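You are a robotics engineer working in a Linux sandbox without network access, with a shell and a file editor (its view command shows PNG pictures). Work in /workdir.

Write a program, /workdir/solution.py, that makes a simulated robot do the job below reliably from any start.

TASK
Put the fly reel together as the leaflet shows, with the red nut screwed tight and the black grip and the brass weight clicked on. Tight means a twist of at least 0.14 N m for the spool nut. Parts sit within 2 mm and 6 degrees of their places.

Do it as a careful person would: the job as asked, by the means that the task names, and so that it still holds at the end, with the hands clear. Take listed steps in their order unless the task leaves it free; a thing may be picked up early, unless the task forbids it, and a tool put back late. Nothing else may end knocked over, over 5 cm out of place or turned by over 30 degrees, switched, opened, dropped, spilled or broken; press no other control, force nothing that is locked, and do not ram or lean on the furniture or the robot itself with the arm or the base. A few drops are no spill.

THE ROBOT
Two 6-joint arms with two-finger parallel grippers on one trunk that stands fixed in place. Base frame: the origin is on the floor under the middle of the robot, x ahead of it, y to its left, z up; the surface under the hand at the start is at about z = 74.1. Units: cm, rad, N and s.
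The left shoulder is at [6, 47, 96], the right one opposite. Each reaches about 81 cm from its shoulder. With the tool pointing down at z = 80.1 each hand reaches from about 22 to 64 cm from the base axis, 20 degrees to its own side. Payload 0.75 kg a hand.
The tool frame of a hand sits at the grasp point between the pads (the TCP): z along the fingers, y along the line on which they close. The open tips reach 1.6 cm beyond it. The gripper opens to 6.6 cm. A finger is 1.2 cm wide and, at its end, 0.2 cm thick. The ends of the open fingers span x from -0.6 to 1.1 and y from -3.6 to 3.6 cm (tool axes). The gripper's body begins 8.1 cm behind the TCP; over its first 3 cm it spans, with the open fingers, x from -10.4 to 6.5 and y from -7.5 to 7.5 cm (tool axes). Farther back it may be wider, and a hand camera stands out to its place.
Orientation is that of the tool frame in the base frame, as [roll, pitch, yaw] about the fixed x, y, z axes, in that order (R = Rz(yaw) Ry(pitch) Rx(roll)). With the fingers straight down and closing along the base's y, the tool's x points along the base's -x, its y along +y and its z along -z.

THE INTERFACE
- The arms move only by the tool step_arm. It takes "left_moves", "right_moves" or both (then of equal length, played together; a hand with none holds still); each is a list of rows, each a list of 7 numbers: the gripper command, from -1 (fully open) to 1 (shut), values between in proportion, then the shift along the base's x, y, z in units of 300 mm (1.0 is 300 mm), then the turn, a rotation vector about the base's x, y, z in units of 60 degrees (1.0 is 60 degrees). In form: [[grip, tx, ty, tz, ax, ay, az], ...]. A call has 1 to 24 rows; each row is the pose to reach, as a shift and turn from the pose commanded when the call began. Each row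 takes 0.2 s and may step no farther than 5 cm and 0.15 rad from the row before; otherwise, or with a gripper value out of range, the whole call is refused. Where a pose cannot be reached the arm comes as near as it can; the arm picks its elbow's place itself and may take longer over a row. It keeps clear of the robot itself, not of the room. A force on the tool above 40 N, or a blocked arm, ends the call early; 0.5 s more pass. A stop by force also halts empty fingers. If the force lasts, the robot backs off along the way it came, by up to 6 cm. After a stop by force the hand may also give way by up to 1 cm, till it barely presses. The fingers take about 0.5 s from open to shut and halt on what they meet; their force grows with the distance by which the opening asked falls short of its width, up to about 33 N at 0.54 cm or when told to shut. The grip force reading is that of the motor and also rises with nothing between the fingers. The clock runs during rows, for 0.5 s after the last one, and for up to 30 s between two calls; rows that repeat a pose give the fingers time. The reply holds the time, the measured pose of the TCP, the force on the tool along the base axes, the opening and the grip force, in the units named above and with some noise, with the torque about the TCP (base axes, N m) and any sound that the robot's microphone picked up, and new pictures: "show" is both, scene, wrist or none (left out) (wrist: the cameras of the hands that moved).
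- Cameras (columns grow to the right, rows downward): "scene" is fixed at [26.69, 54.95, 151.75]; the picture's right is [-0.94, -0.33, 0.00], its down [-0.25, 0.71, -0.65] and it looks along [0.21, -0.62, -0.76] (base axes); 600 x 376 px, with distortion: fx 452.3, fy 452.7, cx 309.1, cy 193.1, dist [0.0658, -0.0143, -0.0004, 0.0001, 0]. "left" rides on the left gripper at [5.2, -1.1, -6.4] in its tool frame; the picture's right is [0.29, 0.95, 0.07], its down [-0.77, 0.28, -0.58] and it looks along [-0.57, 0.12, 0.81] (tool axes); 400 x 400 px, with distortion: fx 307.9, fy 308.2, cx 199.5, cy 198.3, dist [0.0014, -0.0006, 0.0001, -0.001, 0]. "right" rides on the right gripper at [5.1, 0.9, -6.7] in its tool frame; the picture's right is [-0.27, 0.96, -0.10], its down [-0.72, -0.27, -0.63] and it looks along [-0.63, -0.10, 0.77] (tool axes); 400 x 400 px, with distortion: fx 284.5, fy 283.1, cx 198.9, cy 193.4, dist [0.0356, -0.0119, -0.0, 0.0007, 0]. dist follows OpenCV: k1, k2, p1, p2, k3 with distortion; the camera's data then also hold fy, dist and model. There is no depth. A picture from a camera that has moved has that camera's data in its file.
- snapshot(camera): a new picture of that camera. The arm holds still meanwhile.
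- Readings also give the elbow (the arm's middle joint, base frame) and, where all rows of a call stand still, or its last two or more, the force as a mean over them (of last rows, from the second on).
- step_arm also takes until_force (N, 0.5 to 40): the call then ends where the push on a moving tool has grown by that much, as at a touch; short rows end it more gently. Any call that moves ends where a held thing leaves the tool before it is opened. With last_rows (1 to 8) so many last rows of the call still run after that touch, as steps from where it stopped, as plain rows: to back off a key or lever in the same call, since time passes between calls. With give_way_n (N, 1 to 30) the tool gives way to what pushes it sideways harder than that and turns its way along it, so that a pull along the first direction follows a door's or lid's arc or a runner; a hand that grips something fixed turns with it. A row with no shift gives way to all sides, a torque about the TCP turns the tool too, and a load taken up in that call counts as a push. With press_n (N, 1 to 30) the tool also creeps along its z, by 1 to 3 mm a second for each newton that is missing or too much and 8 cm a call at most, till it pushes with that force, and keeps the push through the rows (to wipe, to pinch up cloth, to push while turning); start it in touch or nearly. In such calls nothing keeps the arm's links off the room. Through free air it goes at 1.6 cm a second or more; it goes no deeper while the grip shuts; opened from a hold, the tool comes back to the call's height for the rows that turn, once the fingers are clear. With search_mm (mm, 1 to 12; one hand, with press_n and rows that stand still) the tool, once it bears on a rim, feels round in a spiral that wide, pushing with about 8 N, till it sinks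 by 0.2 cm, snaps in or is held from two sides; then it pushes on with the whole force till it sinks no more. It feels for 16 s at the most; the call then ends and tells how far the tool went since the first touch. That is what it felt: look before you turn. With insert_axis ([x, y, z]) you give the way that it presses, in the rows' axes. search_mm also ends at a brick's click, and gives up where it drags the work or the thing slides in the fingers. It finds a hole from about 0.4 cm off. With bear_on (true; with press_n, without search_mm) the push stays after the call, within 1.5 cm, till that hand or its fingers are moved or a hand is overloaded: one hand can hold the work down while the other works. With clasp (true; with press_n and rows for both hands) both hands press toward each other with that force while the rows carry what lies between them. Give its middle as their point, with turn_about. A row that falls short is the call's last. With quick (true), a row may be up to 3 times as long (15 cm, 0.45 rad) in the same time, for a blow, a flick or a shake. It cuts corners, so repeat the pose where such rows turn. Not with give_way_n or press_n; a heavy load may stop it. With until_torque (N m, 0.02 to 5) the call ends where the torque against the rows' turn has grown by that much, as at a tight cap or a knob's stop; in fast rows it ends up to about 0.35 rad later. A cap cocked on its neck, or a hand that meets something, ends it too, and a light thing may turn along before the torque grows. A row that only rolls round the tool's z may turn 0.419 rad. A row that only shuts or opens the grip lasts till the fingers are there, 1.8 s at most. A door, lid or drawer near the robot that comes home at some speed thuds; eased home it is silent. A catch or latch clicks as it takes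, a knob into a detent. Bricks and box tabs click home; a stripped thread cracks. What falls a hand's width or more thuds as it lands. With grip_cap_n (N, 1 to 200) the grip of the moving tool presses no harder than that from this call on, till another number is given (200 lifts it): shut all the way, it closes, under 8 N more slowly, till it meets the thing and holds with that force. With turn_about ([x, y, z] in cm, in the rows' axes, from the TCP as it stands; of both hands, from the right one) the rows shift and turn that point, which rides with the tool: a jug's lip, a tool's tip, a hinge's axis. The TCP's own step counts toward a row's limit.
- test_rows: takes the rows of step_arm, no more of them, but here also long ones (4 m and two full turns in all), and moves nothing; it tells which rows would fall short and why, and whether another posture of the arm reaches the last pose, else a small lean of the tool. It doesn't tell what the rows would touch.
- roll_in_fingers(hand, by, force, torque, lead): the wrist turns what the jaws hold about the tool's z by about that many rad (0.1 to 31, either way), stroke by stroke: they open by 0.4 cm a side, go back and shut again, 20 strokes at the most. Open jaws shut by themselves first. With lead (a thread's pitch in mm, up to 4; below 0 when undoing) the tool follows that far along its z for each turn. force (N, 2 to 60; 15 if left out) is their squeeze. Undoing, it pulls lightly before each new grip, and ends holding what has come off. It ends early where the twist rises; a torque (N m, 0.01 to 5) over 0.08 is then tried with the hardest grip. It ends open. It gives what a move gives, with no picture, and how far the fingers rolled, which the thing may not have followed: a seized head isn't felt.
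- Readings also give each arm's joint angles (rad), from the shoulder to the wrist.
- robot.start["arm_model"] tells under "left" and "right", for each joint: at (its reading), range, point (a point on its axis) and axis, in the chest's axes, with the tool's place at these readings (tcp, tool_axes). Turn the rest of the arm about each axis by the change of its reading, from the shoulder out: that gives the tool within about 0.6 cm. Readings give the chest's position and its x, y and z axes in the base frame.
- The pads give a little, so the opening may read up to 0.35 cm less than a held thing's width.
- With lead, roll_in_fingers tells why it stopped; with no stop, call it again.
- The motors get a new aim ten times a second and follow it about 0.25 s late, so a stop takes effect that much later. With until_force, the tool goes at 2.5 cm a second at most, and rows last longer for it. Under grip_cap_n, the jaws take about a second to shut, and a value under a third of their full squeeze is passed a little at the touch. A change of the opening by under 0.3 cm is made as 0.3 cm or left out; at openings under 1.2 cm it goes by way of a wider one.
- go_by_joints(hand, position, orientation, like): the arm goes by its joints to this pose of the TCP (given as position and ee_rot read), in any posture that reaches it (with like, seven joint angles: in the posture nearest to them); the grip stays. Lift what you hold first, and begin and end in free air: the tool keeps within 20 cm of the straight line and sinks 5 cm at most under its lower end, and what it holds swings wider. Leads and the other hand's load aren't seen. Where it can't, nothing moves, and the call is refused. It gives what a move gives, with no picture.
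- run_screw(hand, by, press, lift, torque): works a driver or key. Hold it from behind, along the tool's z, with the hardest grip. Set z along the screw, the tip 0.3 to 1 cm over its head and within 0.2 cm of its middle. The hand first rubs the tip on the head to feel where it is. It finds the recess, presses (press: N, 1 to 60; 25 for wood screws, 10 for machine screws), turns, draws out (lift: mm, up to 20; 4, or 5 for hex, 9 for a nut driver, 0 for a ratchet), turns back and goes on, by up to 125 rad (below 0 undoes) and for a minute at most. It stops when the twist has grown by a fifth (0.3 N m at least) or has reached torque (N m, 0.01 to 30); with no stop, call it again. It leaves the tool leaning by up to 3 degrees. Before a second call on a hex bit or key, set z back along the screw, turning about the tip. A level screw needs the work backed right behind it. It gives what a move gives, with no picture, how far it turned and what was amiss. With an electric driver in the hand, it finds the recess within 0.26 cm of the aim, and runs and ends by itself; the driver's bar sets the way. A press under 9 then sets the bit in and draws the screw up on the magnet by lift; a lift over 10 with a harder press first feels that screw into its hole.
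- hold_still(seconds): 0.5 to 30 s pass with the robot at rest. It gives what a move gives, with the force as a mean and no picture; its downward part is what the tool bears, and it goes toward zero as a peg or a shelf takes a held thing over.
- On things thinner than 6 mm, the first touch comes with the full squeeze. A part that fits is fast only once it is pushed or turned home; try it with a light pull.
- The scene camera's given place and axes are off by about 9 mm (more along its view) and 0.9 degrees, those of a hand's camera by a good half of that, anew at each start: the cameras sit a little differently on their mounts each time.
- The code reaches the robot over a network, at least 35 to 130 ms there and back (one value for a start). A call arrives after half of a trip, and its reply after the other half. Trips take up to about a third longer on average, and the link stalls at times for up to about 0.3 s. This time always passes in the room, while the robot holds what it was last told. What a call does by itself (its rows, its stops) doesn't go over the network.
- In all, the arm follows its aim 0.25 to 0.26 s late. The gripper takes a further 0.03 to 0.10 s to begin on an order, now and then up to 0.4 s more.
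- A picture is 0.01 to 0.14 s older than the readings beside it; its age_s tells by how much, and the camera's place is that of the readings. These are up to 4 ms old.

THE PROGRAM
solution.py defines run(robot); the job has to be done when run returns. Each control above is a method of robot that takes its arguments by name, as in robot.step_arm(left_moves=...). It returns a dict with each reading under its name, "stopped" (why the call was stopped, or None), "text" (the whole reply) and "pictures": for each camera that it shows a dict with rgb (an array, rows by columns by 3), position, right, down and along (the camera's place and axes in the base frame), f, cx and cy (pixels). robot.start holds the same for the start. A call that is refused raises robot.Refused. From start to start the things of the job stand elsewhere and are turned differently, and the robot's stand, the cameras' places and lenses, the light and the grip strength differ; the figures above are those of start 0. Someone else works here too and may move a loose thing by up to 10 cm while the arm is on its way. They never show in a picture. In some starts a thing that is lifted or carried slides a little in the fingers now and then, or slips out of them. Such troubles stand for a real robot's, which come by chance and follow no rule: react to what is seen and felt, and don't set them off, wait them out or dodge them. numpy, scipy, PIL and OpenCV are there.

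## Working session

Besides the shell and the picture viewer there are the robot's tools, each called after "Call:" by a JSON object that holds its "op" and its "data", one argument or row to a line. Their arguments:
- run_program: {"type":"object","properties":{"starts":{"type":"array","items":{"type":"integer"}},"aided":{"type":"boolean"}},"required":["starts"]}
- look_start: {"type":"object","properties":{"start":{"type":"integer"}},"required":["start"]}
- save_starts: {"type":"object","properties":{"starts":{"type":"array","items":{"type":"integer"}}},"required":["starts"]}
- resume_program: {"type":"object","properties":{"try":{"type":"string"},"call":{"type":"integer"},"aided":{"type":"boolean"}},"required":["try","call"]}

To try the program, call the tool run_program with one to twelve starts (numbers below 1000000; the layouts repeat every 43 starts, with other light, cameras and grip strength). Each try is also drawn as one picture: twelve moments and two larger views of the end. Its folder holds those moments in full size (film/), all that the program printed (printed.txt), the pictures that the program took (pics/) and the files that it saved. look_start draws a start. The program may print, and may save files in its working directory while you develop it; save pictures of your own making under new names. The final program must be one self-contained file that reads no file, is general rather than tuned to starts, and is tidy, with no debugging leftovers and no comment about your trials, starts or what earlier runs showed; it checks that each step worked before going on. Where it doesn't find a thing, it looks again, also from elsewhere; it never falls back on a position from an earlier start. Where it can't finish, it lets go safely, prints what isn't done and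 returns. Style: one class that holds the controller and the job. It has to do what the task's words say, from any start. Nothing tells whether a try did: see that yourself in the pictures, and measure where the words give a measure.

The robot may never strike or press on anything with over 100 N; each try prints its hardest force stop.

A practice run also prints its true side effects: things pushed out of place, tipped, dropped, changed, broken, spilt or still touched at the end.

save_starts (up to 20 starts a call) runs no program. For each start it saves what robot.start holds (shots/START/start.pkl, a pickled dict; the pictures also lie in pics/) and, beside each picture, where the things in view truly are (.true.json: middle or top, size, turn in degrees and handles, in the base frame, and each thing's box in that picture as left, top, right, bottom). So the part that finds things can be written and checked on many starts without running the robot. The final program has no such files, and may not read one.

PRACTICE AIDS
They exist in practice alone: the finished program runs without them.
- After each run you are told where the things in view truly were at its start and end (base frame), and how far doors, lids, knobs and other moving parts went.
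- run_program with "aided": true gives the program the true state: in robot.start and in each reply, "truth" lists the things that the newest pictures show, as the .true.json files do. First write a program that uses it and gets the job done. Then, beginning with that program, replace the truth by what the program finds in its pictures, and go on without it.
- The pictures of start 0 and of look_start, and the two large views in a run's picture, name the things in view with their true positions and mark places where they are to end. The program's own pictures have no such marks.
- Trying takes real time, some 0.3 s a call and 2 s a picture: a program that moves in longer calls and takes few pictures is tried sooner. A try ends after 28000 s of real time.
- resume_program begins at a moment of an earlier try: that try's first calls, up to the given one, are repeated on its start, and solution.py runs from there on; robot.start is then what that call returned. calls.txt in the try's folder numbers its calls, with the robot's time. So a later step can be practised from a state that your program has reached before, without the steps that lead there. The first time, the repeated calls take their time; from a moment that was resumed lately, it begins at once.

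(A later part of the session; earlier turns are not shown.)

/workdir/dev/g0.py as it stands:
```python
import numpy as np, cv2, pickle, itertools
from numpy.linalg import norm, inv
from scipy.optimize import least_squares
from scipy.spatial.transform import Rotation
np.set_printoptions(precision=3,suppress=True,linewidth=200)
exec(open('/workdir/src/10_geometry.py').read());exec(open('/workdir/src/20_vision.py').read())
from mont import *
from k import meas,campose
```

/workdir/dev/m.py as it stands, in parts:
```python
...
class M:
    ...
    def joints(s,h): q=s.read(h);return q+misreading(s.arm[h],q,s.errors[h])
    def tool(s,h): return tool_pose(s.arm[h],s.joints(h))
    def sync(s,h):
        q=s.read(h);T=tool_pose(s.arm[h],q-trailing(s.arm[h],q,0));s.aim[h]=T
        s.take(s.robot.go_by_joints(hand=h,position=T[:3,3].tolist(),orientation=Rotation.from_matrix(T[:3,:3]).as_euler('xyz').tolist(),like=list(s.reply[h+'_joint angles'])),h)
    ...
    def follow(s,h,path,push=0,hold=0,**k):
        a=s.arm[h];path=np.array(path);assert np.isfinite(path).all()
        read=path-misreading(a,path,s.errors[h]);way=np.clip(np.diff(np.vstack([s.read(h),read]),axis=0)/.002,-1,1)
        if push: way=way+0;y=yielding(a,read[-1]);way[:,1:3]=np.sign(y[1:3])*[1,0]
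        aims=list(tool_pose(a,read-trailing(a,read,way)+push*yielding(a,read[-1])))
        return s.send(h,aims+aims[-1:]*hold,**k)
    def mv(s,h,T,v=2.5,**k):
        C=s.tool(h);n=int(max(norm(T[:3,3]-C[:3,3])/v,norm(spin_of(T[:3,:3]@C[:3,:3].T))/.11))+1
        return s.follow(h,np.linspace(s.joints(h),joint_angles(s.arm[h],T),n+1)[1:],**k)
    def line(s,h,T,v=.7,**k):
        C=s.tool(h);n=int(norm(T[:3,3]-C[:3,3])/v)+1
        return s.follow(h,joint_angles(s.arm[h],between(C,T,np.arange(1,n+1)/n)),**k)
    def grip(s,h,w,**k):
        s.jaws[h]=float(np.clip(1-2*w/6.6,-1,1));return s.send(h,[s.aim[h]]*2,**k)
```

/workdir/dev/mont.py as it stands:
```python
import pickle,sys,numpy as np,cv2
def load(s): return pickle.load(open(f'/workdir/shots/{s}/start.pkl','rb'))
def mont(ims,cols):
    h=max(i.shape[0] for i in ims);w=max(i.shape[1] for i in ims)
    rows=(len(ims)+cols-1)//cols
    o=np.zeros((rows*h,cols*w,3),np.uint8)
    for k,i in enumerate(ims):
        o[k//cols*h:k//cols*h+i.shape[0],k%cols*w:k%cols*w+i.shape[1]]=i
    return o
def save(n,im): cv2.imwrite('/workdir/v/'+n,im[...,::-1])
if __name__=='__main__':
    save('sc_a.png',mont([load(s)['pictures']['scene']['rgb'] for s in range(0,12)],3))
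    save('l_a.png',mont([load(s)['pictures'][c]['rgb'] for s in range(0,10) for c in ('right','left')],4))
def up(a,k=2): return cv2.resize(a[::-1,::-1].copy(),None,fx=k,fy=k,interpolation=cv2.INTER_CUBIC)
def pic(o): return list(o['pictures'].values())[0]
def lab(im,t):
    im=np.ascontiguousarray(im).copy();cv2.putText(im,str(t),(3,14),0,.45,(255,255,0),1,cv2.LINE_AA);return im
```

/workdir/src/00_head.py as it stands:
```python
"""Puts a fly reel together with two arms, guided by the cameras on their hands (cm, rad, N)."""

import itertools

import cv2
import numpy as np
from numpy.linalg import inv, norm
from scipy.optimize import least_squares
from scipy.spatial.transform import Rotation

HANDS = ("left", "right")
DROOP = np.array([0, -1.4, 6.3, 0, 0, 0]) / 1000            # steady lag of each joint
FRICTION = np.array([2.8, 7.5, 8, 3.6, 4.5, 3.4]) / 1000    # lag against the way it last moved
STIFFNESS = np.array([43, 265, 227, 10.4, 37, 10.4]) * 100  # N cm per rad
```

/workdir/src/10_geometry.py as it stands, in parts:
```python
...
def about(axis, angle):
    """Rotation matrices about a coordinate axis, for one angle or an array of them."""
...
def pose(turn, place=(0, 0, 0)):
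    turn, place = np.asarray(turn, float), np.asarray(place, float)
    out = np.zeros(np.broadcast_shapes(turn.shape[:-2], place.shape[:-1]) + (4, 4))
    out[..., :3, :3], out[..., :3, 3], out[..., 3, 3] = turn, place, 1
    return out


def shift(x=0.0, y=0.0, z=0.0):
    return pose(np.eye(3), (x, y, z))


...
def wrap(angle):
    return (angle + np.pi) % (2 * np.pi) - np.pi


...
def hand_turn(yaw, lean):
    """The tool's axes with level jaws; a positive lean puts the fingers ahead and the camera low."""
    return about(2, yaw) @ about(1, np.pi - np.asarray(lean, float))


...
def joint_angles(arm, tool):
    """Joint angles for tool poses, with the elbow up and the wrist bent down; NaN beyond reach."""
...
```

```bash
cd /workdir && head -95 runs/010_start5/printed.txt | cut -c1-150
```

```text
reel frame width 0.72 33.0 reel frame [36.2, -8.0] z[74.6, 80.5] yaw -88.0 tilt 0
LEFT reel frame [36.2, -2.5] z[74.6, 80.4] yaw -88.0 tilt 0 reel frame [36.2, -2.5] z[74.6, 80.4] yaw -88.0 tilt 0
cork washer width 4.26 33.0 cork washer [27.6, 7.5] z[76.1, 76.5] yaw -78.0 tilt 0
offset 0.35
  0.20 [-0.17  0.07 -0.08] part-tip [0.15 0.33 0.2 ] tilt 0 [-3.8, 4.0, 0.3]
  -0.10 [-0.05 -0.03  0.07] part-tip [0.25 0.23 0.  ] tilt 0 [-8.2, 12.0, 3.8]
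  -0.40 [ 0.02 -0.14  0.33] part-tip [0.35 0.13 0.  ] tilt 1 [-8.0, 11.4, 5.5]
offset 0.25
  0.20 [0.03 0.01 0.16] part-tip [0.25 0.13 0.4 ] tilt 0 [-3.4, 3.6, 3.8]
  -0.10 [0.06 0.01 0.13] part-tip [0.25 0.13 0.  ] tilt 0 [-2.3, 3.5, 3.5]
  -0.40 [ 0.1  -0.05  0.33] part-tip [ 0.25  0.03 -0.1 ] tilt 0 [-0.7, 0.8, 6.5]
offset 0.15
  0.20 [ 0.03 -0.    0.19] part-tip [0.15 0.03 0.4 ] tilt 0 [1.2, -4.4, 3.9]
  -0.10 [ 0.08 -0.03  0.14] part-tip [0.15 0.03 0.1 ] tilt 0 [-0.6, 2.1, 4.5]
  -0.40 [0.07 0.01 0.26] part-tip [ 0.15  0.03 -0.1 ] tilt 0 [1.2, -0.7, 4.9]
  0.20 [-0.02  0.03  0.05] part-tip [0.05 0.03 0.3 ] tilt 0 [-2.1, 2.3, 3.3]
  -0.20 [0.01 0.   0.08] part-tip [ 0.05  0.03 -0.1 ] tilt 0 [-1.3, 2.3, 3.8]
  -0.60 [ 0.05 -0.02  0.06] part-tip [ 0.05 -0.07 -0.5 ] tilt 0 [-1.1, 1.5, 4.0]
  -1.00 [ 0.07 -0.08  0.23] part-tip [ 0.05 -0.07 -0.7 ] tilt 0 [1.5, -1.7, 3.5]
  -1.40 [ 0.11 -0.1   0.47] part-tip [ 0.05 -0.07 -0.9 ] tilt 1 [1.7, -3.6, 12.1]
LEFT cork washer [35.5, -2.5] z[75.0, 75.4] yaw -132.0 tilt 0 reel frame [36.2, -2.5] z[74.6, 80.4] yaw -88.0 tilt 0
click gear width 3.5 32.7 click gear [34.1, 8.6] z[76.1, 76.6] yaw -84.0 tilt 0
offset 0.35
  0.20 [-0.06 -0.01 -0.01] part-tip [0.15 0.23 0.2 ] tilt 0 [-4.5, 5.9, 3.9]
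  -0.10 [-0.02 -0.06  0.1 ] part-tip [ 0.25  0.13 -0.1 ] tilt 1 [0.8, -3.1, 4.2]
  -0.40 [-0.03 -0.08  0.35] part-tip [ 0.25  0.13 -0.1 ] tilt 1 [-3.3, 3.0, 5.3]
offset 0.25
  0.20 [ 0.04 -0.08  0.17] part-tip [0.25 0.03 0.4 ] tilt 1 [-1.2, 1.2, 3.0]
  -0.10 [ 0.03 -0.01  0.18] part-tip [0.25 0.13 0.1 ] tilt 1 [0.8, -0.9, 2.6]
  -0.40 [ 0.01 -0.08  0.24] part-tip [ 0.25  0.03 -0.1 ] tilt 1 [-0.7, 1.6, 5.1]
  -0.70 [-0.04 -0.07  0.05] part-tip [ 0.15  0.03 -0.7 ] tilt 0 [0.9, -2.1, 3.5]
offset 0.15
  0.20 [-0.09  0.08 -0.06] part-tip [0.05 0.23 0.2 ] tilt 0 [4.5, -9.0, -0.6]
  -0.10 [0.14 0.   0.06] part-tip [ 0.25  0.13 -0.1 ] tilt 1 [-1.8, 2.7, 3.8]
  -0.40 [-0.02 -0.07  0.11] part-tip [ 0.05  0.03 -0.3 ] tilt 1 [1.5, -2.8, 4.3]
  -0.70 [-0.09  0.05 -0.1 ] part-tip [ 0.05  0.13 -0.8 ] tilt 0 [-1.4, 1.5, 4.2]
  0.20 [-0.09  0.12 -0.16] part-tip [-0.15  0.13  0.  ] tilt 0 [-4.9, 7.6, 2.9]
  -0.20 [-0.02  0.18 -0.01] part-tip [-0.05  0.23 -0.2 ] tilt 0 [-1.1, 0.2, 3.5]
  -0.60 [-0.06  0.18 -0.16] part-tip [-0.15  0.23 -0.8 ] tilt 0 [-4.6, 8.8, 3.5]
  -1.00 [0.03 0.1  0.18] part-tip [-0.05  0.13 -0.8 ] tilt 0 [-2.4, 4.5, 3.5]
  -1.40 [ 0.07 -0.    0.04] part-tip [-0.05  0.03 -1.4 ] tilt 0 [1.0, -2.1, 4.3]
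  -1.80 [0.05 0.03 0.02] part-tip [-0.05  0.03 -1.8 ] tilt 0 [1.8, -2.0, 3.9]
  -2.20 [ 0.02  0.1  -0.02] part-tip [-0.05  0.13 -2.3 ] tilt 0 [-4.0, 6.2, 2.9]
  -2.60 [0.09 0.01 0.13] part-tip [-0.05  0.03 -2.5 ] tilt 1 [2.1, -1.6, 3.9]
  -3.00 [0.08 0.01 0.05] part-tip [ 0.05  0.03 -3.  ] tilt 0 [1.5, -2.0, 4.7]
  -3.40 [ 0.06 -0.05  0.13] part-tip [-0.05  0.03 -3.3 ] tilt 1 [1.3, -2.6, 4.8]
  -3.80 [ 0.    0.12 -0.01] part-tip [-0.15  0.13 -3.9 ] tilt 0 [-1.4, 3.9, 3.4]
  -4.20 [ 0.12 -0.03  0.14] part-tip [ 0.05 -0.07 -4.1 ] tilt 1 [-2.1, 2.8, 5.5]
  -4.60 [ 0.17 -0.07  0.52] part-tip [ 0.05 -0.07 -4.2 ] tilt 1 [-4.1, 6.6, 8.6]
LEFT click gear [35.5, -2.5] z[75.4, 75.9] yaw -132.0 tilt 0 reel frame [36.2, -2.4] z[74.6, 80.4] yaw -88.0 tilt 0
ball bearing width 1.63 33.0 ball bearing [30.2, 14.0] z[74.6, 75.8] yaw -7.0 tilt 0
offset 0.35
  0.20 [ 0.04 -0.    0.  ] part-tip [0.35 0.13 0.2 ] tilt 0 [-7.2, 12.2, 2.5]
  -0.10 [ 0.06 -0.05  0.1 ] part-tip [0.35 0.13 0.  ] tilt 1 [2.9, -3.8, 8.2]
  -0.40 [ 0.06 -0.04  0.41] part-tip [0.35 0.13 0.  ] tilt 1 [-1.6, 2.2, 6.2]
offset 0.25
  0.20 [-0.01  0.06  0.  ] part-tip [0.15 0.23 0.2 ] tilt 0 [-7.9, 13.3, 1.9]
  -0.10 [ 0.07 -0.1   0.31] part-tip [0.25 0.03 0.2 ] tilt 1 [0.1, -2.4, 4.4]
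offset 0.15
  0.20 [-0.05  0.04 -0.01] part-tip [0.05 0.13 0.2 ] tilt 0 [-7.1, 13.1, 3.1]
  -0.10 [ 0.03 -0.    0.16] part-tip [0.15 0.03 0.1 ] tilt 0 [-3.1, 2.9, 3.2]
  -0.40 [ 0.06 -0.05  0.29] part-tip [ 0.15  0.03 -0.1 ] tilt 0 [0.9, -2.2, 5.1]
  0.20 [-0.07 -0.09  0.3 ] part-tip [-0.05 -0.07  0.4 ] tilt 0 [-0.4, -1.6, 4.2]
LEFT ball bearing [35.4, -2.4] z[79.1, 80.6] yaw -63.0 tilt 8 reel frame [36.2, -2.4] z[74.6, 80.4] yaw -88.0 tilt 0
line spool width 3.0 33.2 line spool [41.4, -24.6] z[74.6, 78.8] yaw 32.0 tilt 0
yaws 0.5585053606381853 1.6057029118347832
  0.20 [0.   0.1  0.21] part-tip [0.05 0.13 0.4 ] tilt 0 [-8.3, -12.7, -0.1]
  -0.20 [0.   0.04 0.18] part-tip [0.05 0.03 0.  ] tilt 0 [2.8, 3.5, 3.4]
  -0.60 [-0.05  0.02  0.32] part-tip [-0.05  0.03 -0.3 ] tilt 1 [3.0, 5.4, 10.9]
LEFT line spool [35.2, -2.5] z[78.3, 84.2] yaw 97.0 tilt 9 reel frame [36.2, -2.4] z[74.6, 80.4] yaw -88.0 tilt 0
NUT at 137
spool nut width 2.55 32.8 spool nut [26.6, -8.1] z[74.6, 76.0] yaw -52.0 tilt 0
  0.20 [0.62 0.32 1.52] part-tip [0.65 0.33 1.6 ] tilt 5 [-1.0, -6.0, 13.6]
  push 5 [36.14 -2.06 84.  ] [-4.3, -7.7, 8.0] spool nut [36.1, -2.1] z[82.0, 83.7] yaw -53.0 tilt 5 5 97.0
ROLL at 147
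149 press spool nut ['fingers rolled: 2.67', 'strokes: 5', 'stopped: the arm has no room for the strokes']
150 press spool nut ['taken']
Traceback (most recent call last):
  File "solution.py", line 248, in run
    b.take(robot.snapshot(camera=h),h);print(b.tool(h)[:3,3],b.joints(h),st(n),st('line spool'),st('reel frame'))
                                             ~~~~~~^^^
  File "solution.py", line 167, in tool
    def tool(s,h): return tool_pose(s.arm[h],s.joints(h))
                                             ~~~~~~~~^^^
  File "solution.py", line 166, in joints
    def joints(s,h): q=s.read(h);return q+misreading(s.arm[h],q,s.errors[h])
                       ~~~~~~^^^
  File "solution.py", line 165, in read
    def read(s,h): return joint_angles(s.arm[h],read_tool(s.reply,h))
                                                ~~~~~~~~~^^^^^^^^^^^
  File "solution.py", line 144, in read_tool
```

```bash
cd /workdir
cat > dev/e6h.py <<'E'
E5={'left': np.array([0.01711, -0.03354, 0.0135, -0.06885, -0.004, 0.02876, -0.0, 0.00764, 0.00067, -0.00093, -0.0283, 0.0]), 'right': np.array([-0.01285, -0.00781, 0.01641, 0.03067, -0.01985, -0.01553, 0.0, 0.00382, -0.0009, -0.00126, 0.00223, 0.0])}
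def run(robot):
    b=M(robot,E5);T=b.T;rad=np.radians
    foot=lambda n:np.r_[T[n]['centre'][:2],T[n]['foot_top_z'][0]]
    def st(n): t=T[n];return f"{n} {t['centre'][:2]} z{t['foot_top_z']} yaw {t['yaw']} tilt {t['tilt']}"
    def spindle():
        a=rad(T['reel frame']['yaw']);return foot('reel frame')-.75*np.array([-np.sin(a),np.cos(a),0])
    def pick(h,n,R,dz,w,p=None,x=.28):
        b.tag='pick '+n;p=foot(n) if p is None else p
        G=pose(R,p+[0,0,dz])@shift(-x,0,-1.3)
        b.grip(h,w);b.mv(h,shift(z=11)@G);b.line(h,shift(z=3)@G,v=2,show='wrist');b.line(h,G,show='wrist')
        o=b.grip(h,0,show='wrist');print(n,'width',o[h+'_grip_width'],o[h+'_gripper_force'],st(n))
        b.tag='held '+n;b.line(h,shift(z=10)@G,v=1.5,show='wrist')
    def put(h,n,R,tip,depths,wig=.12):
        b.tag='put '+n
        d=R@b.tool(h)[:3,:3].T@(b.tool(h)[:3,3]-foot(n))
        b.mv(h,pose(R,tip+d+[0,0,3]));b.line(h,pose(R,tip+d+[0,0,.6]),show='wrist')
        d=b.tool(h)[:3,3]-foot(n);G=pose(R,tip+d)
        for z in -np.array(depths):
          for k in range(4):
            z0=b.tool(h)[2,3]-G[2,3];zz=max(z,z0-.5) if k else z
            if k==0:o=b.line(h,shift(z=z)@G,v=.2,show='wrist')
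            else:
                t=np.arange(1,21);r=wig*k*np.minimum(1,np.minimum(t/6,(20-t)/4))
                o=b.follow(h,joint_angles(b.arm[h],pose(R,G[:3,3]+np.c_[r*np.cos(t),r*np.sin(t),z0+(zz-z0)*(.5+t/40)])),show='wrist')
            e=b.tool(h)[:3,3]-G[:3,3]-[0,0,zz]
            print('  %.2f'%zz,k,e,'part-tip',foot(n)-tip,'tilt',T[n]['tilt'],T['reel frame']['centre'][:2],o[h+'_contact_force'])
            if e[2]<.22:break
          else:break
        return G
    def leave(h,n,w):
        b.tag='leave '+n;b.line(h,b.tool(h));b.grip(h,w,show='wrist');b.line(h,shift(z=7)@b.tool(h),v=1.5,show='wrist');print('LEFT',st(n),st('reel frame'))
    def press(h,n,fs):
        b.tag='press '+n;G=b.tool(h)
        for f in fs:
            G[2,3]=b.tool(h)[2,3]
            o=b.follow(h,[joint_angles(b.arm[h],G)],push=f,hold=1,show='wrist');print('  push',f,b.tool(h)[:3,3],o[h+'_contact_force'],st(n),T['line spool']['tilt'],T['line spool']['yaw'])
E
cat > dev/e6.py <<'E'
    try:
        for h in HANDS:b.sync(h)
        b.mv('left',pose(hand_turn(0,0),(30,35,98)))
        h='right';R=hand_turn(rad(55),0);p=spindle();pick(h,'reel frame',R,3.9,3,p=p)
        G=pose(R,[35.5,-2.5,p[2]+3.9])@shift(-.28,0,-1.3);b.mv(h,shift(z=3)@G);b.line(h,G,v=.4);leave(h,'reel frame',3)
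        b.tag='hand';b.mv(h,pose(hand_turn(0,0),(35,-22,92)));b.grip(h,6.6)
        b.mv('left',pose(hand_turn(rad(-90),rad(50)),(35,5,100)),show='wrist',hold=1)
        b.mv(h,pose(hand_turn(rad(90),0),(35,-22,92)));b.grip('left',6.6,show='wrist')
        b.mv(h,pose(hand_turn(0,0),(35,-35,98)))
        h='left';Rl=hand_turn(rad(-60),rad(20))
        for n,dz,w,D in(('cork washer',.25,6.2,5.3),('click gear',.28,5.2,4.9),('ball bearing',.75,3.3,4.5)):
            pick(h,n,hand_turn(rad(-5),rad(20)),dz,w)
            put(h,n,Rl,spindle()+[0,0,5.8],[.5,1,1.5,2.2,2.9,3.5,4.1,4.5,D]);leave(h,n,w-.5)
        b.mv(h,pose(hand_turn(0,0),(30,35,98)))
        h='right';n='line spool';a=rad(T[n]['yaw']);y=wrap(2*(a-.5))/2+.5
        pick(h,n,hand_turn(y,0),2.9,4.5)
        put(h,n,hand_turn(y+rad(-120),0),spindle()+[0,0,5.8],np.arange(.8,5,.5));leave(h,n,4.2)
        print('NUT at',len(b.log)-2)
        n='spool nut';pick(h,n,R,.85,4.5,x=.1);R=hand_turn(rad(170),0);put(h,n,R,spindle()+[0,0,5.8],[0,.2,.4]);press(h,n,[2,5,8])
        print('ROLL at',len(b.log)-2)
        for k in range(6):
            G=b.tool(h);c=np.r_[T[n]['centre'][:2],0];b.tag='turn'
            for j in range(1,5):
                Ts=[shift(*c)@pose(about(2,-a))@shift(*-c)@G for a in np.arange(j-1+.1,j+.01,.1)];Ts=np.array(Ts);Ts[:,2,3]=b.tool(h)[2,3]
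                o=b.follow(h,joint_angles(b.arm[h],Ts),push=6,show='wrist',until_torque=.1)
                print(k,j,b.tool(h)[:3,3],'%.0f'%np.degrees(b.joints(h)[5]),o[h+'_moment'],o[h+'_contact_force'],st(n),T['line spool']['yaw'],T['reel frame']['yaw'])
                if o['stopped']:return
            b.line(h,b.tool(h));b.grip(h,3.8);b.mv(h,pose(R,foot(n)+[0,0,.85])@shift(-.1,0,-1.3));b.grip(h,0,show='wrist')
    finally:
        pickle.dump(b.log,open('log.pkl','wb'))
E
cat src/00_head.py src/10_geometry.py dev/m.py dev/e6h.py dev/e6.py > solution.py; python -c "import solution"
```

```text
(no output)
```

Call:
{"op": "run_program", "data": {
  "starts": [5],
  "aided": true
}}

```text
start 5: the program ran to its end; ended at 386 s after 167 calls; force stops 0; side effects: none; picture: runs/011_start5/film.png
truly, at the start (base frame, cm): reel frame middle [36.2, -8.0, 77.5], turned -88.0 degrees; cork washer middle [27.6, 7.9, 76.3], turned -78.0 degrees; click gear middle [34.1, 8.7, 76.4], turned -85.0 degrees; ball bearing middle [30.2, 14.2, 75.2], turned -7.0 degrees; line spool middle [41.4, -24.6, 76.7], turned 32.0 degrees; spool nut middle [26.6, -8.1, 75.3], turned -52.0 degrees; crank grip middle [40.9, -33.7, 75.4], turned 83.0 degrees; counterweight middle [29.0, -34.0, 75.2], turned -147.0 degrees; washer rest middle [34.1, 8.7, 75.4], turned 95.0 degrees; rubber work mat middle [35.0, -8.1, 74.5], turned -88.0 degrees; fly reel leaflet middle [60.5, -7.9, 87.6], turned -91.0 degrees
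truly, at the end (base frame, cm): reel frame middle [37.3, -3.5, 77.5], turned -104.0 degrees; cork washer middle [36.6, -3.3, 75.2], turned -144.0 degrees; click gear middle [36.6, -3.3, 75.7], turned -145.0 degrees; ball bearing middle [36.6, -3.3, 76.7], turned 147.0 degrees; line spool middle [36.6, -3.3, 78.3], turned 157.0 degrees; spool nut middle [25.1, 0.2, 75.3], turned -177.0 degrees; counterweight middle [29.0, -34.0, 75.2], turned -147.0 degrees; washer rest middle [34.1, 8.7, 75.4], turned 95.0 degrees; rubber work mat middle [35.0, -8.1, 74.5], turned -88.0 degrees; fly reel leaflet middle [60.5, -7.9, 87.6], turned -91.0 degrees
[80.3, 81.9] yaw -59.0 tilt 4 -163.0 -98.0
2 2 [34.94 -2.57 81.84] 0 [0.32, -0.13, -0.02] [2.7, 5.8, 10.8] spool nut [34.9, -2.6] z[80.3, 81.9] yaw -115.0 tilt 3 -171.0 -98.0
2 3 [34.99 -2.78 81.76] 58 [-0.23, 0.03, 0.07] [8.2, 14.4, 11.6] spool nut [34.9, -2.8] z[80.3, 81.9] yaw -169.0 tilt 4 -176.0 -98.0
2 4 [34.77 -2.73 81.71] 116 [0.17, 0.02, 0.13] [0.2, 2.7, 8.2] spool nut [34.7, -2.7] z[80.2, 81.9] yaw 135.0 tilt 5 157.0 -103.0
3 1 [34.17 -2.33 82.37] -56 [0.25, -0.13, 0.08] [-4.7, -3.7, 6.8] spool nut [34.2, -2.5] z[80.0, 81.9] yaw 81.0 tilt 9 156.0 -103.0
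3 2 [34.35 -2.41 82.21] 1 [0.13, -0.22, 0.11] [-3.7, -3.0, 9.4] spool nut [34.3, -2.5] z[80.1, 81.7] yaw 28.0 tilt 3 152.0 -103.0
3 3 [34.26 -2.31 82.06] 58 [-0.15, 0.06, 0.09] [3.3, 10.9, 9.7] spool nut [34.2, -2.4] z[80.0, 81.6] yaw -29.0 tilt 4 146.0 -103.0
3 4 [34.22 -2.15 81.91] 116 [-0.13, 0.04, 0.06] [5.3, 15.3, 11.6] spool nut [34.2, -2.2] z[79.8, 81.5] yaw -85.0 tilt 4 143.0 -103.0
4 1 [28.64 -7.85 78.08] -53 [0.14, -0.08, 0.03] [6.1, 11.5, -5.8] spool nut [24.6, 0.4] z[74.6, 76.0] yaw -130.0 tilt 180 157.0 -104.0
153 turn ["right hand out of reach, approached as far as the arm can: row 10 (row 10: the arm would meet the robot's body; short by 1.1 cm and 0.14 rad)"]
4 2 [21.27 -8.65 76.16] 5 [-0.29, 0.03, 0.06] [4.1, 10.4, -5.0] spool nut [24.6, 0.4] z[74.6, 76.0] yaw -130.0 tilt 180 157.0 -104.0
154 turn ["right hand out of reach, approached as far as the arm can: row 1 (row 1: the arm would meet the robot's body; short by 1.2 cm and 0.122 rad)"]
4 3 [21.27 -8.65 76.16] 5 [-0.29, 0.05, 0.08] [4.6, 9.8, -5.1] spool nut [24.6, 0.4] z[74.6, 76.0] yaw -130.0 tilt 180 157.0 -104.0
155 turn ["right hand out of reach, approached as far as the arm can: row 1 (row 1: the arm would meet the robot's body; short by 1.2 cm and 0.14 rad)"]
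4 4 [21.27 -8.65 76.16] 5 [-0.3, 0.05, 0.08] [4.8, 10.3, -5.2] spool nut [24.6, 0.4] z[74.6, 76.0] yaw -130.0 tilt 180 157.0 -104.0
5 1 [25.2   1.08 77.64] -47 [-0.05, 0.09, -0.02] [4.7, 14.1, -3.3] spool nut [24.6, 0.4] z[74.6, 76.1] yaw -132.0 tilt 178 157.0 -104.0
5 2 [25.72  0.37 77.66] 13 [0.31, -0.04, -0.01] [3.2, 6.4, -0.5] spool nut [24.8, 0.5] z[74.6, 76.1] yaw -149.0 tilt 178 157.0 -104.0
5 3 [24.57 -0.62 77.68] 74 [0.28, -0.12, 0.11] [-2.6, -10.5, -0.1] spool nut [25.1, 0.2] z[74.6, 76.0] yaw -177.0 tilt 180 157.0 -104.0
5 4 [23.76 -0.16 78.29] 132 [0.24, -0.18, 0.05] [-3.6, -14.6, 1.6] spool nut [25.1, 0.2] z[74.6, 76.0] yaw -177.0 tilt 180 157.0 -104.0
```

```bash
cd /workdir && head -88 runs/011_start5/printed.txt | cut -c1-150 | sed 's/part-tip//; s/spool nut//'
```

```text
reel frame width 0.72 33.2 reel frame [36.2, -8.0] z[74.6, 80.4] yaw -88.0 tilt 0
LEFT reel frame [36.2, -2.5] z[74.6, 80.4] yaw -88.0 tilt 0 reel frame [36.2, -2.5] z[74.6, 80.4] yaw -88.0 tilt 0
cork washer width 4.26 33.3 cork washer [27.6, 7.6] z[76.1, 76.5] yaw -77.0 tilt 0
  -0.50 0 [ 0.06  0.07 -0.03]  [ 0.15  0.13 -0.5 ] tilt 0 [36.2, -2.5] [-6.4, 11.5, 3.1]
  -1.00 0 [0.03 0.04 0.07]  [ 0.05  0.03 -0.9 ] tilt 0 [36.2, -2.5] [1.4, -1.6, 5.4]
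  -1.50 0 [-0.07  0.07 -0.07]  [-0.05  0.03 -1.5 ] tilt 0 [36.2, -2.4] [-1.2, 2.9, 4.4]
  -2.20 0 [-0.05  0.04 -0.06]  [-0.05  0.03 -2.2 ] tilt 0 [36.2, -2.5] [-0.4, 3.3, 3.9]
  -2.90 0 [-0.01 -0.02  0.02]  [-0.05  0.03 -2.8 ] tilt 0 [36.2, -2.5] [0.1, 0.6, 4.1]
  -3.50 0 [-0.05  0.06 -0.  ]  [-0.05  0.03 -3.5 ] tilt 0 [36.2, -2.5] [1.2, -0.7, 4.5]
  -4.10 0 [-0.03  0.12 -0.06]  [-0.05  0.13 -4.1 ] tilt 0 [36.2, -2.4] [-5.2, 9.1, 4.2]
  -4.50 0 [ 0.04  0.07 -0.02]  [ 0.05  0.13 -4.5 ] tilt 1 [36.2, -2.4] [-1.8, 3.9, 4.7]
  -5.30 0 [ 0.12 -0.06  0.73]  [ 0.05  0.03 -4.6 ] tilt 1 [36.2, -2.5] [-8.8, 16.9, 13.6]
  -5.07 1 [ 0.14 -0.16  0.5 ]  [ 0.15 -0.07 -4.5 ] tilt 1 [36.3, -2.6] [5.0, -8.2, 3.5]
  -5.06 2 [ 0.12 -0.17  0.5 ]  [ 0.05 -0.07 -4.6 ] tilt 1 [36.3, -2.6] [3.3, -6.2, 1.1]
  -5.06 3 [ 0.09 -0.26  0.49]  [ 0.05 -0.17 -4.6 ] tilt 1 [36.3, -2.8] [5.3, -7.7, -1.2]
LEFT cork washer [35.5, -2.7] z[75.0, 75.4] yaw -132.0 tilt 0 reel frame [36.3, -2.7] z[74.6, 80.4] yaw -93.0 tilt 0
click gear width 3.5 33.0 click gear [34.0, 8.4] z[76.1, 76.6] yaw -83.0 tilt 1
  -0.50 0 [ 0.01  0.01 -0.15]  [-0.05  0.06 -0.7 ] tilt 0 [36.2, -2.6] [0.5, -1.8, 2.3]
  -1.00 0 [-0.01  0.1  -0.1 ]  [-0.05  0.16 -1.1 ] tilt 0 [36.2, -2.6] [1.0, -3.5, 4.0]
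  -1.50 0 [-0.06  0.09 -0.09]  [-0.15  0.16 -1.6 ] tilt 0 [36.2, -2.6] [-3.6, 6.0, 3.9]
  -2.20 0 [-0.    0.12 -0.16]  [-0.05  0.16 -2.3 ] tilt 0 [36.2, -2.6] [-2.7, 6.1, 3.2]
  -2.90 0 [0.05 0.07 0.  ]  [-0.05  0.16 -2.9 ] tilt 0 [36.2, -2.6] [1.0, -2.3, 3.7]
  -3.50 0 [-0.01  0.15 -0.17]  [-0.05  0.16 -3.7 ] tilt 0 [36.2, -2.5] [-4.4, 6.8, 3.7]
  -4.10 0 [ 0.01 -0.01  0.02]  [-0.05 -0.04 -4.1 ] tilt 0 [36.2, -2.6] [-0.1, -0.8, 3.8]
  -4.50 0 [ 0.06 -0.1   0.4 ]  [-0.05 -0.04 -4.1 ] tilt 1 [36.2, -2.7] [-1.8, 1.6, 7.8]
  -4.50 1 [ 0.09 -0.1   0.39]  [-0.05 -0.04 -4.1 ] tilt 1 [36.3, -2.7] [-0.9, 1.6, 1.0]
  -4.50 2 [ 0.09 -0.11  0.39]  [-0.05 -0.04 -4.1 ] tilt 1 [36.3, -2.7] [2.5, -3.9, 0.6]
  -4.50 3 [ 0.05 -0.13  0.39]  [-0.05 -0.04 -4.1 ] tilt 1 [36.2, -2.8] [7.2, -13.0, 0.8]
LEFT click gear [35.5, -2.7] z[75.4, 75.9] yaw -137.0 tilt 0 reel frame [36.2, -2.8] z[74.6, 80.4] yaw -97.0 tilt 0
ball bearing width 1.63 32.3 ball bearing [30.3, 13.9] z[74.6, 75.8] yaw -7.0 tilt 0
  -0.50 0 [ 0.04  0.11 -0.05]  [ 0.04  0.11 -0.6 ] tilt 0 [36.2, -2.8] [-3.2, 6.1, 4.3]
  -1.00 0 [0.04 0.11 0.15]  [ 0.04  0.11 -0.9 ] tilt 0 [36.2, -2.8] [-2.4, 5.7, 5.5]
  -1.50 0 [ 0.12 -0.08  0.64]  [ 0.14 -0.09 -0.9 ] tilt 1 [36.3, -2.9] [-2.7, 4.1, 9.9]
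  -1.36 1 [ 0.1  -0.06  0.49]  [ 0.14 -0.09 -0.9 ] tilt 1 [36.3, -2.9] [5.8, -8.3, 1.0]
  -1.37 2 [0.01 0.02 0.45]  [ 0.04  0.01 -0.9 ] tilt 1 [36.2, -2.9] [-1.8, 1.7, 2.7]
  -1.41 3 [ 0.1  -0.06  0.5 ]  [ 0.14 -0.09 -0.9 ] tilt 1 [36.3, -2.9] [7.2, -10.9, 3.2]
LEFT ball bearing [35.6, -2.8] z[79.5, 80.7] yaw -61.0 tilt 1 reel frame [36.3, -2.9] z[74.6, 80.4] yaw -97.0 tilt 0
line spool width 3.0 33.4 line spool [41.4, -24.6] z[74.6, 78.8] yaw 32.0 tilt 0
  -0.80 0 [ 0.03  0.04 -0.11]  [-0.06  0.01 -0.8 ] tilt 1 [36.3, -2.9] [1.5, 1.9, 3.9]
  -1.30 0 [0.03 0.02 0.33]  [ 0.04  0.11 -0.9 ] tilt 1 [36.3, -2.9] [6.6, 10.0, 9.6]
  -1.30 1 [0.07 0.12 0.33]  [ 0.04  0.21 -0.9 ] tilt 1 [36.3, -2.8] [8.3, 12.7, 3.1]
  -1.30 2 [-0.02  0.09  0.36]  [-0.06  0.11 -0.9 ] tilt 1 [36.3, -2.8] [6.8, 8.8, -1.7]
  -1.30 3 [0.03 0.14 0.33]  [-0.06  0.21 -0.9 ] tilt 1 [36.3, -2.8] [10.5, 15.2, -1.1]
LEFT line spool [35.5, -2.6] z[79.5, 83.8] yaw -88.0 tilt 1 reel frame [36.3, -2.8] z[74.6, 80.4] yaw -98.0 tilt 0
NUT at 99
 width 2.55 33.2 spool nut [26.6, -8.1] z[74.6, 76.0] yaw -52.0 tilt 0
  -0.00 0 [0.37 0.32 1.5 ]  [0.34 0.3  1.4 ] tilt 6 [36.3, -2.8] [0.0, -2.4, 17.2]
  1.00 1 [0.14 0.08 0.52]  [0.14 0.1  1.4 ] tilt 7 [36.3, -2.8] [6.2, 8.7, 2.5]
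  1.02 2 [0.11 0.1  0.49]  [0.14 0.1  1.4 ] tilt 7 [36.3, -2.8] [9.3, 14.0, 2.7]
  1.01 3 [-0.01  0.19  0.5 ]  [0.04 0.2  1.4 ] tilt 6 [36.3, -2.8] [10.0, 15.4, -0.3]
  push 2 [35.57 -2.4  83.9 ] [4.0, 5.4, 10.4]  [35.6, -2.5] z[81.8, 83.6] yaw 62.0 tilt 6 6 -86.0
  push 5 [35.57 -2.39 83.9 ] [0.8, 1.3, 8.8]  [35.6, -2.5] z[81.8, 83.6] yaw 62.0 tilt 6 6 -86.0
  push 8 [35.56 -2.4  83.9 ] [4.1, 6.6, 12.4]  [35.6, -2.5] z[81.8, 83.6] yaw 62.0 tilt 6 6 -86.0
ROLL at 114
0 1 [35.6  -2.48 83.77] -56 [0.1, -0.1, 0.03] [1.6, 1.3, 9.4]  [35.5, -2.6] z[81.7, 83.5] yaw 5.0 tilt 6 -137.0 -98.0
0 2 [35.59 -2.59 83.69] 1 [0.21, -0.25, 0.1] [-7.4, -11.9, 8.2]  [35.5, -2.7] z[81.7, 83.4] yaw -52.0 tilt 6 174.0 -98.0
0 3 [35.62 -2.61 83.61] 58 [-0.07, -0.12, 0.01] [-2.5, -2.0, 8.2]  [35.5, -2.6] z[81.6, 83.3] yaw -110.0 tilt 5 123.0 -98.0
0 4 [35.63 -2.59 83.35] 115 [-0.28, 0.2, 0.1] [4.9, 5.1, 10.3]  [35.5, -2.6] z[81.3, 83.0] yaw -167.0 tilt 5 69.0 -98.0
1 1 [35.43 -2.76 82.58] -57 [0.05, -0.05, 0.04] [3.5, 5.4, 9.7]  [35.4, -2.9] z[81.2, 82.8] yaw 132.0 tilt 4 8.0 -98.0
1 2 [35.38 -2.77 82.24] 0 [-0.13, 0.07, 0.05] [3.1, 4.4, 8.4]  [35.2, -2.9] z[80.9, 82.4] yaw 75.0 tilt 2 -49.0 -98.0
1 3 [35.31 -2.76 81.87] 58 [-0.2, 0.11, 0.05] [3.5, 6.9, 8.9]  [35.1, -2.8] z[80.6, 82.0] yaw 17.0 tilt 1 -107.0 -98.0
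1 4 [35.34 -2.8  81.59] 116 [0.25, -0.28, 0.08] [-3.8, -5.7, 5.0]  [35.1, -2.8] z[80.3, 81.9] yaw -3.0 tilt 3 -164.0 -98.0
2 1 [34.82 -2.69 81.84] -57 [-0.07, 0.07, 0.03] [2.1, 5.9, 13.0]  [34.8, -2.8] z[80.3, 81.9] yaw -59.0 tilt 4 -163.0 -98.0
2 2 [34.94 -2.57 81.84] 0 [0.32, -0.13, -0.02] [2.7, 5.8, 10.8]  [34.9, -2.6] z[80.3, 81.9] yaw -115.0 tilt 3 -171.0 -98.0
2 3 [34.99 -2.78 81.76] 58 [-0.23, 0.03, 0.07] [8.2, 14.4, 11.6]  [34.9, -2.8] z[80.3, 81.9] yaw -169.0 tilt 4 -176.0 -98.0
2 4 [34.77 -2.73 81.71] 116 [0.17, 0.02, 0.13] [0.2, 2.7, 8.2]  [34.7, -2.7] z[80.2, 81.9] yaw 135.0 tilt 5 157.0 -103.0
3 1 [34.17 -2.33 82.37] -56 [0.25, -0.13, 0.08] [-4.7, -3.7, 6.8]  [34.2, -2.5] z[80.0, 81.9] yaw 81.0 tilt 9 156.0 -103.0
3 2 [34.35 -2.41 82.21] 1 [0.13, -0.22, 0.11] [-3.7, -3.0, 9.4]  [34.3, -2.5] z[80.1, 81.7] yaw 28.0 tilt 3 152.0 -103.0
3 3 [34.26 -2.31 82.06] 58 [-0.15, 0.06, 0.09] [3.3, 10.9, 9.7]  [34.2, -2.4] z[80.0, 81.6] yaw -29.0 tilt 4 146.0 -103.0
3 4 [34.22 -2.15 81.91] 116 [-0.13, 0.04, 0.06] [5.3, 15.3, 11.6]  [34.2, -2.2] z[79.8, 81.5] yaw -85.0 tilt 4 143.0 -103.0
4 1 [28.64 -7.85 78.08] -53 [0.14, -0.08, 0.03] [6.1, 11.5, -5.8]  [24.6, 0.4] z[74.6, 76.0] yaw -130.0 tilt 180 157.0 -104.0
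153 turn ["right hand out of reach, approached as far as the arm can: row 10 (row 10: the arm would meet the robot's body; short by 1.1 cm and 0.14 ra
4 2 [21.27 -8.65 76.16] 5 [-0.29, 0.03, 0.06] [4.1, 10.4, -5.0]  [24.6, 0.4] z[74.6, 76.0] yaw -130.0 tilt 180 157.0 -104.0
154 turn ["right hand out of reach, approached as far as the arm can: row 1 (row 1: the arm would meet the robot's body; short by 1.2 cm and 0.122 rad
4 3 [21.27 -8.65 76.16] 5 [-0.29, 0.05, 0.08] [4.6, 9.8, -5.1]  [24.6, 0.4] z[74.6, 76.0] yaw -130.0 tilt 180 157.0 -104.0
155 turn ["right hand out of reach, approached as far as the arm can: row 1 (row 1: the arm would meet the robot's body; short by 1.2 cm and 0.14 rad)
4 4 [21.27 -8.65 76.16] 5 [-0.3, 0.05, 0.08] [4.8, 10.3, -5.2]  [24.6, 0.4] z[74.6, 76.0] yaw -130.0 tilt 180 157.0 -104.0
5 1 [25.2   1.08 77.64] -47 [-0.05, 0.09, -0.02] [4.7, 14.1, -3.3]  [24.6, 0.4] z[74.6, 76.1] yaw -132.0 tilt 178 157.0 -104.0
5 2 [25.72  0.37 77.66] 13 [0.31, -0.04, -0.01] [3.2, 6.4, -0.5]  [24.8, 0.5] z[74.6, 76.1] yaw -149.0 tilt 178 157.0 -104.0
5 3 [24.57 -0.62 77.68] 74 [0.28, -0.12, 0.11] [-2.6, -10.5, -0.1]  [25.1, 0.2] z[74.6, 76.0] yaw -177.0 tilt 180 157.0 -104.0
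5 4 [23.76 -0.16 78.29] 132 [0.24, -0.18, 0.05] [-3.6, -14.6, 1.6]  [25.1, 0.2] z[74.6, 76.0] yaw -177.0 tilt 180 157.0 -104.0
```

```bash
cd /workdir && sed -n 1,4p runs/011_start5/calls.txt | cut -c1-200; cd dev && python - <<'E'
from g0 import *
L=pickle.load(open('/workdir/runs/011_start5/log.pkl','rb'))
t=None
for i,o in enumerate(L):
    if o['tag']!=t:t=o['tag'];print(i,t,end='; ')
I=[i for i,o in enumerate(L) if o['pictures'] and (o['tag']=='hand' or o['tag'].startswith('held'))]
I+=[[i for i,o in enumerate(L) if o['tag']==t][k] for t,k in(('put cork washer',-1),('put ball bearing',-1),('leave ball bearing',1),('put line spool',1))]
save('a.png',mont([lab(up(pic(L[i])['rgb'],1),f"{i} {L[i]['tag']}") for i in I],4))
E
```

```text
1 0.8 s go_by_joints
2 1.6 s go_by_joints
3 5.0 s step_arm
4 6.2 s step_arm
0 ; 5 pick reel frame; 10 held reel frame; 13 leave reel frame; 16 hand; 22 pick cork washer; 27 held cork washer; 28 put cork washer; 42 leave cork washer; 45 pick click gear; 50 held click gear; 51 put click gear; 64 leave click gear; 67 pick ball bearing; 72 held ball bearing; 73 put ball bearing; 81 leave ball bearing; 85 pick line spool; 90 held line spool; 91 put line spool; 98 leave line spool; 101 pick spool nut; 106 held spool nut; 107 put spool nut; 113 press spool nut; 116 turn; 
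```

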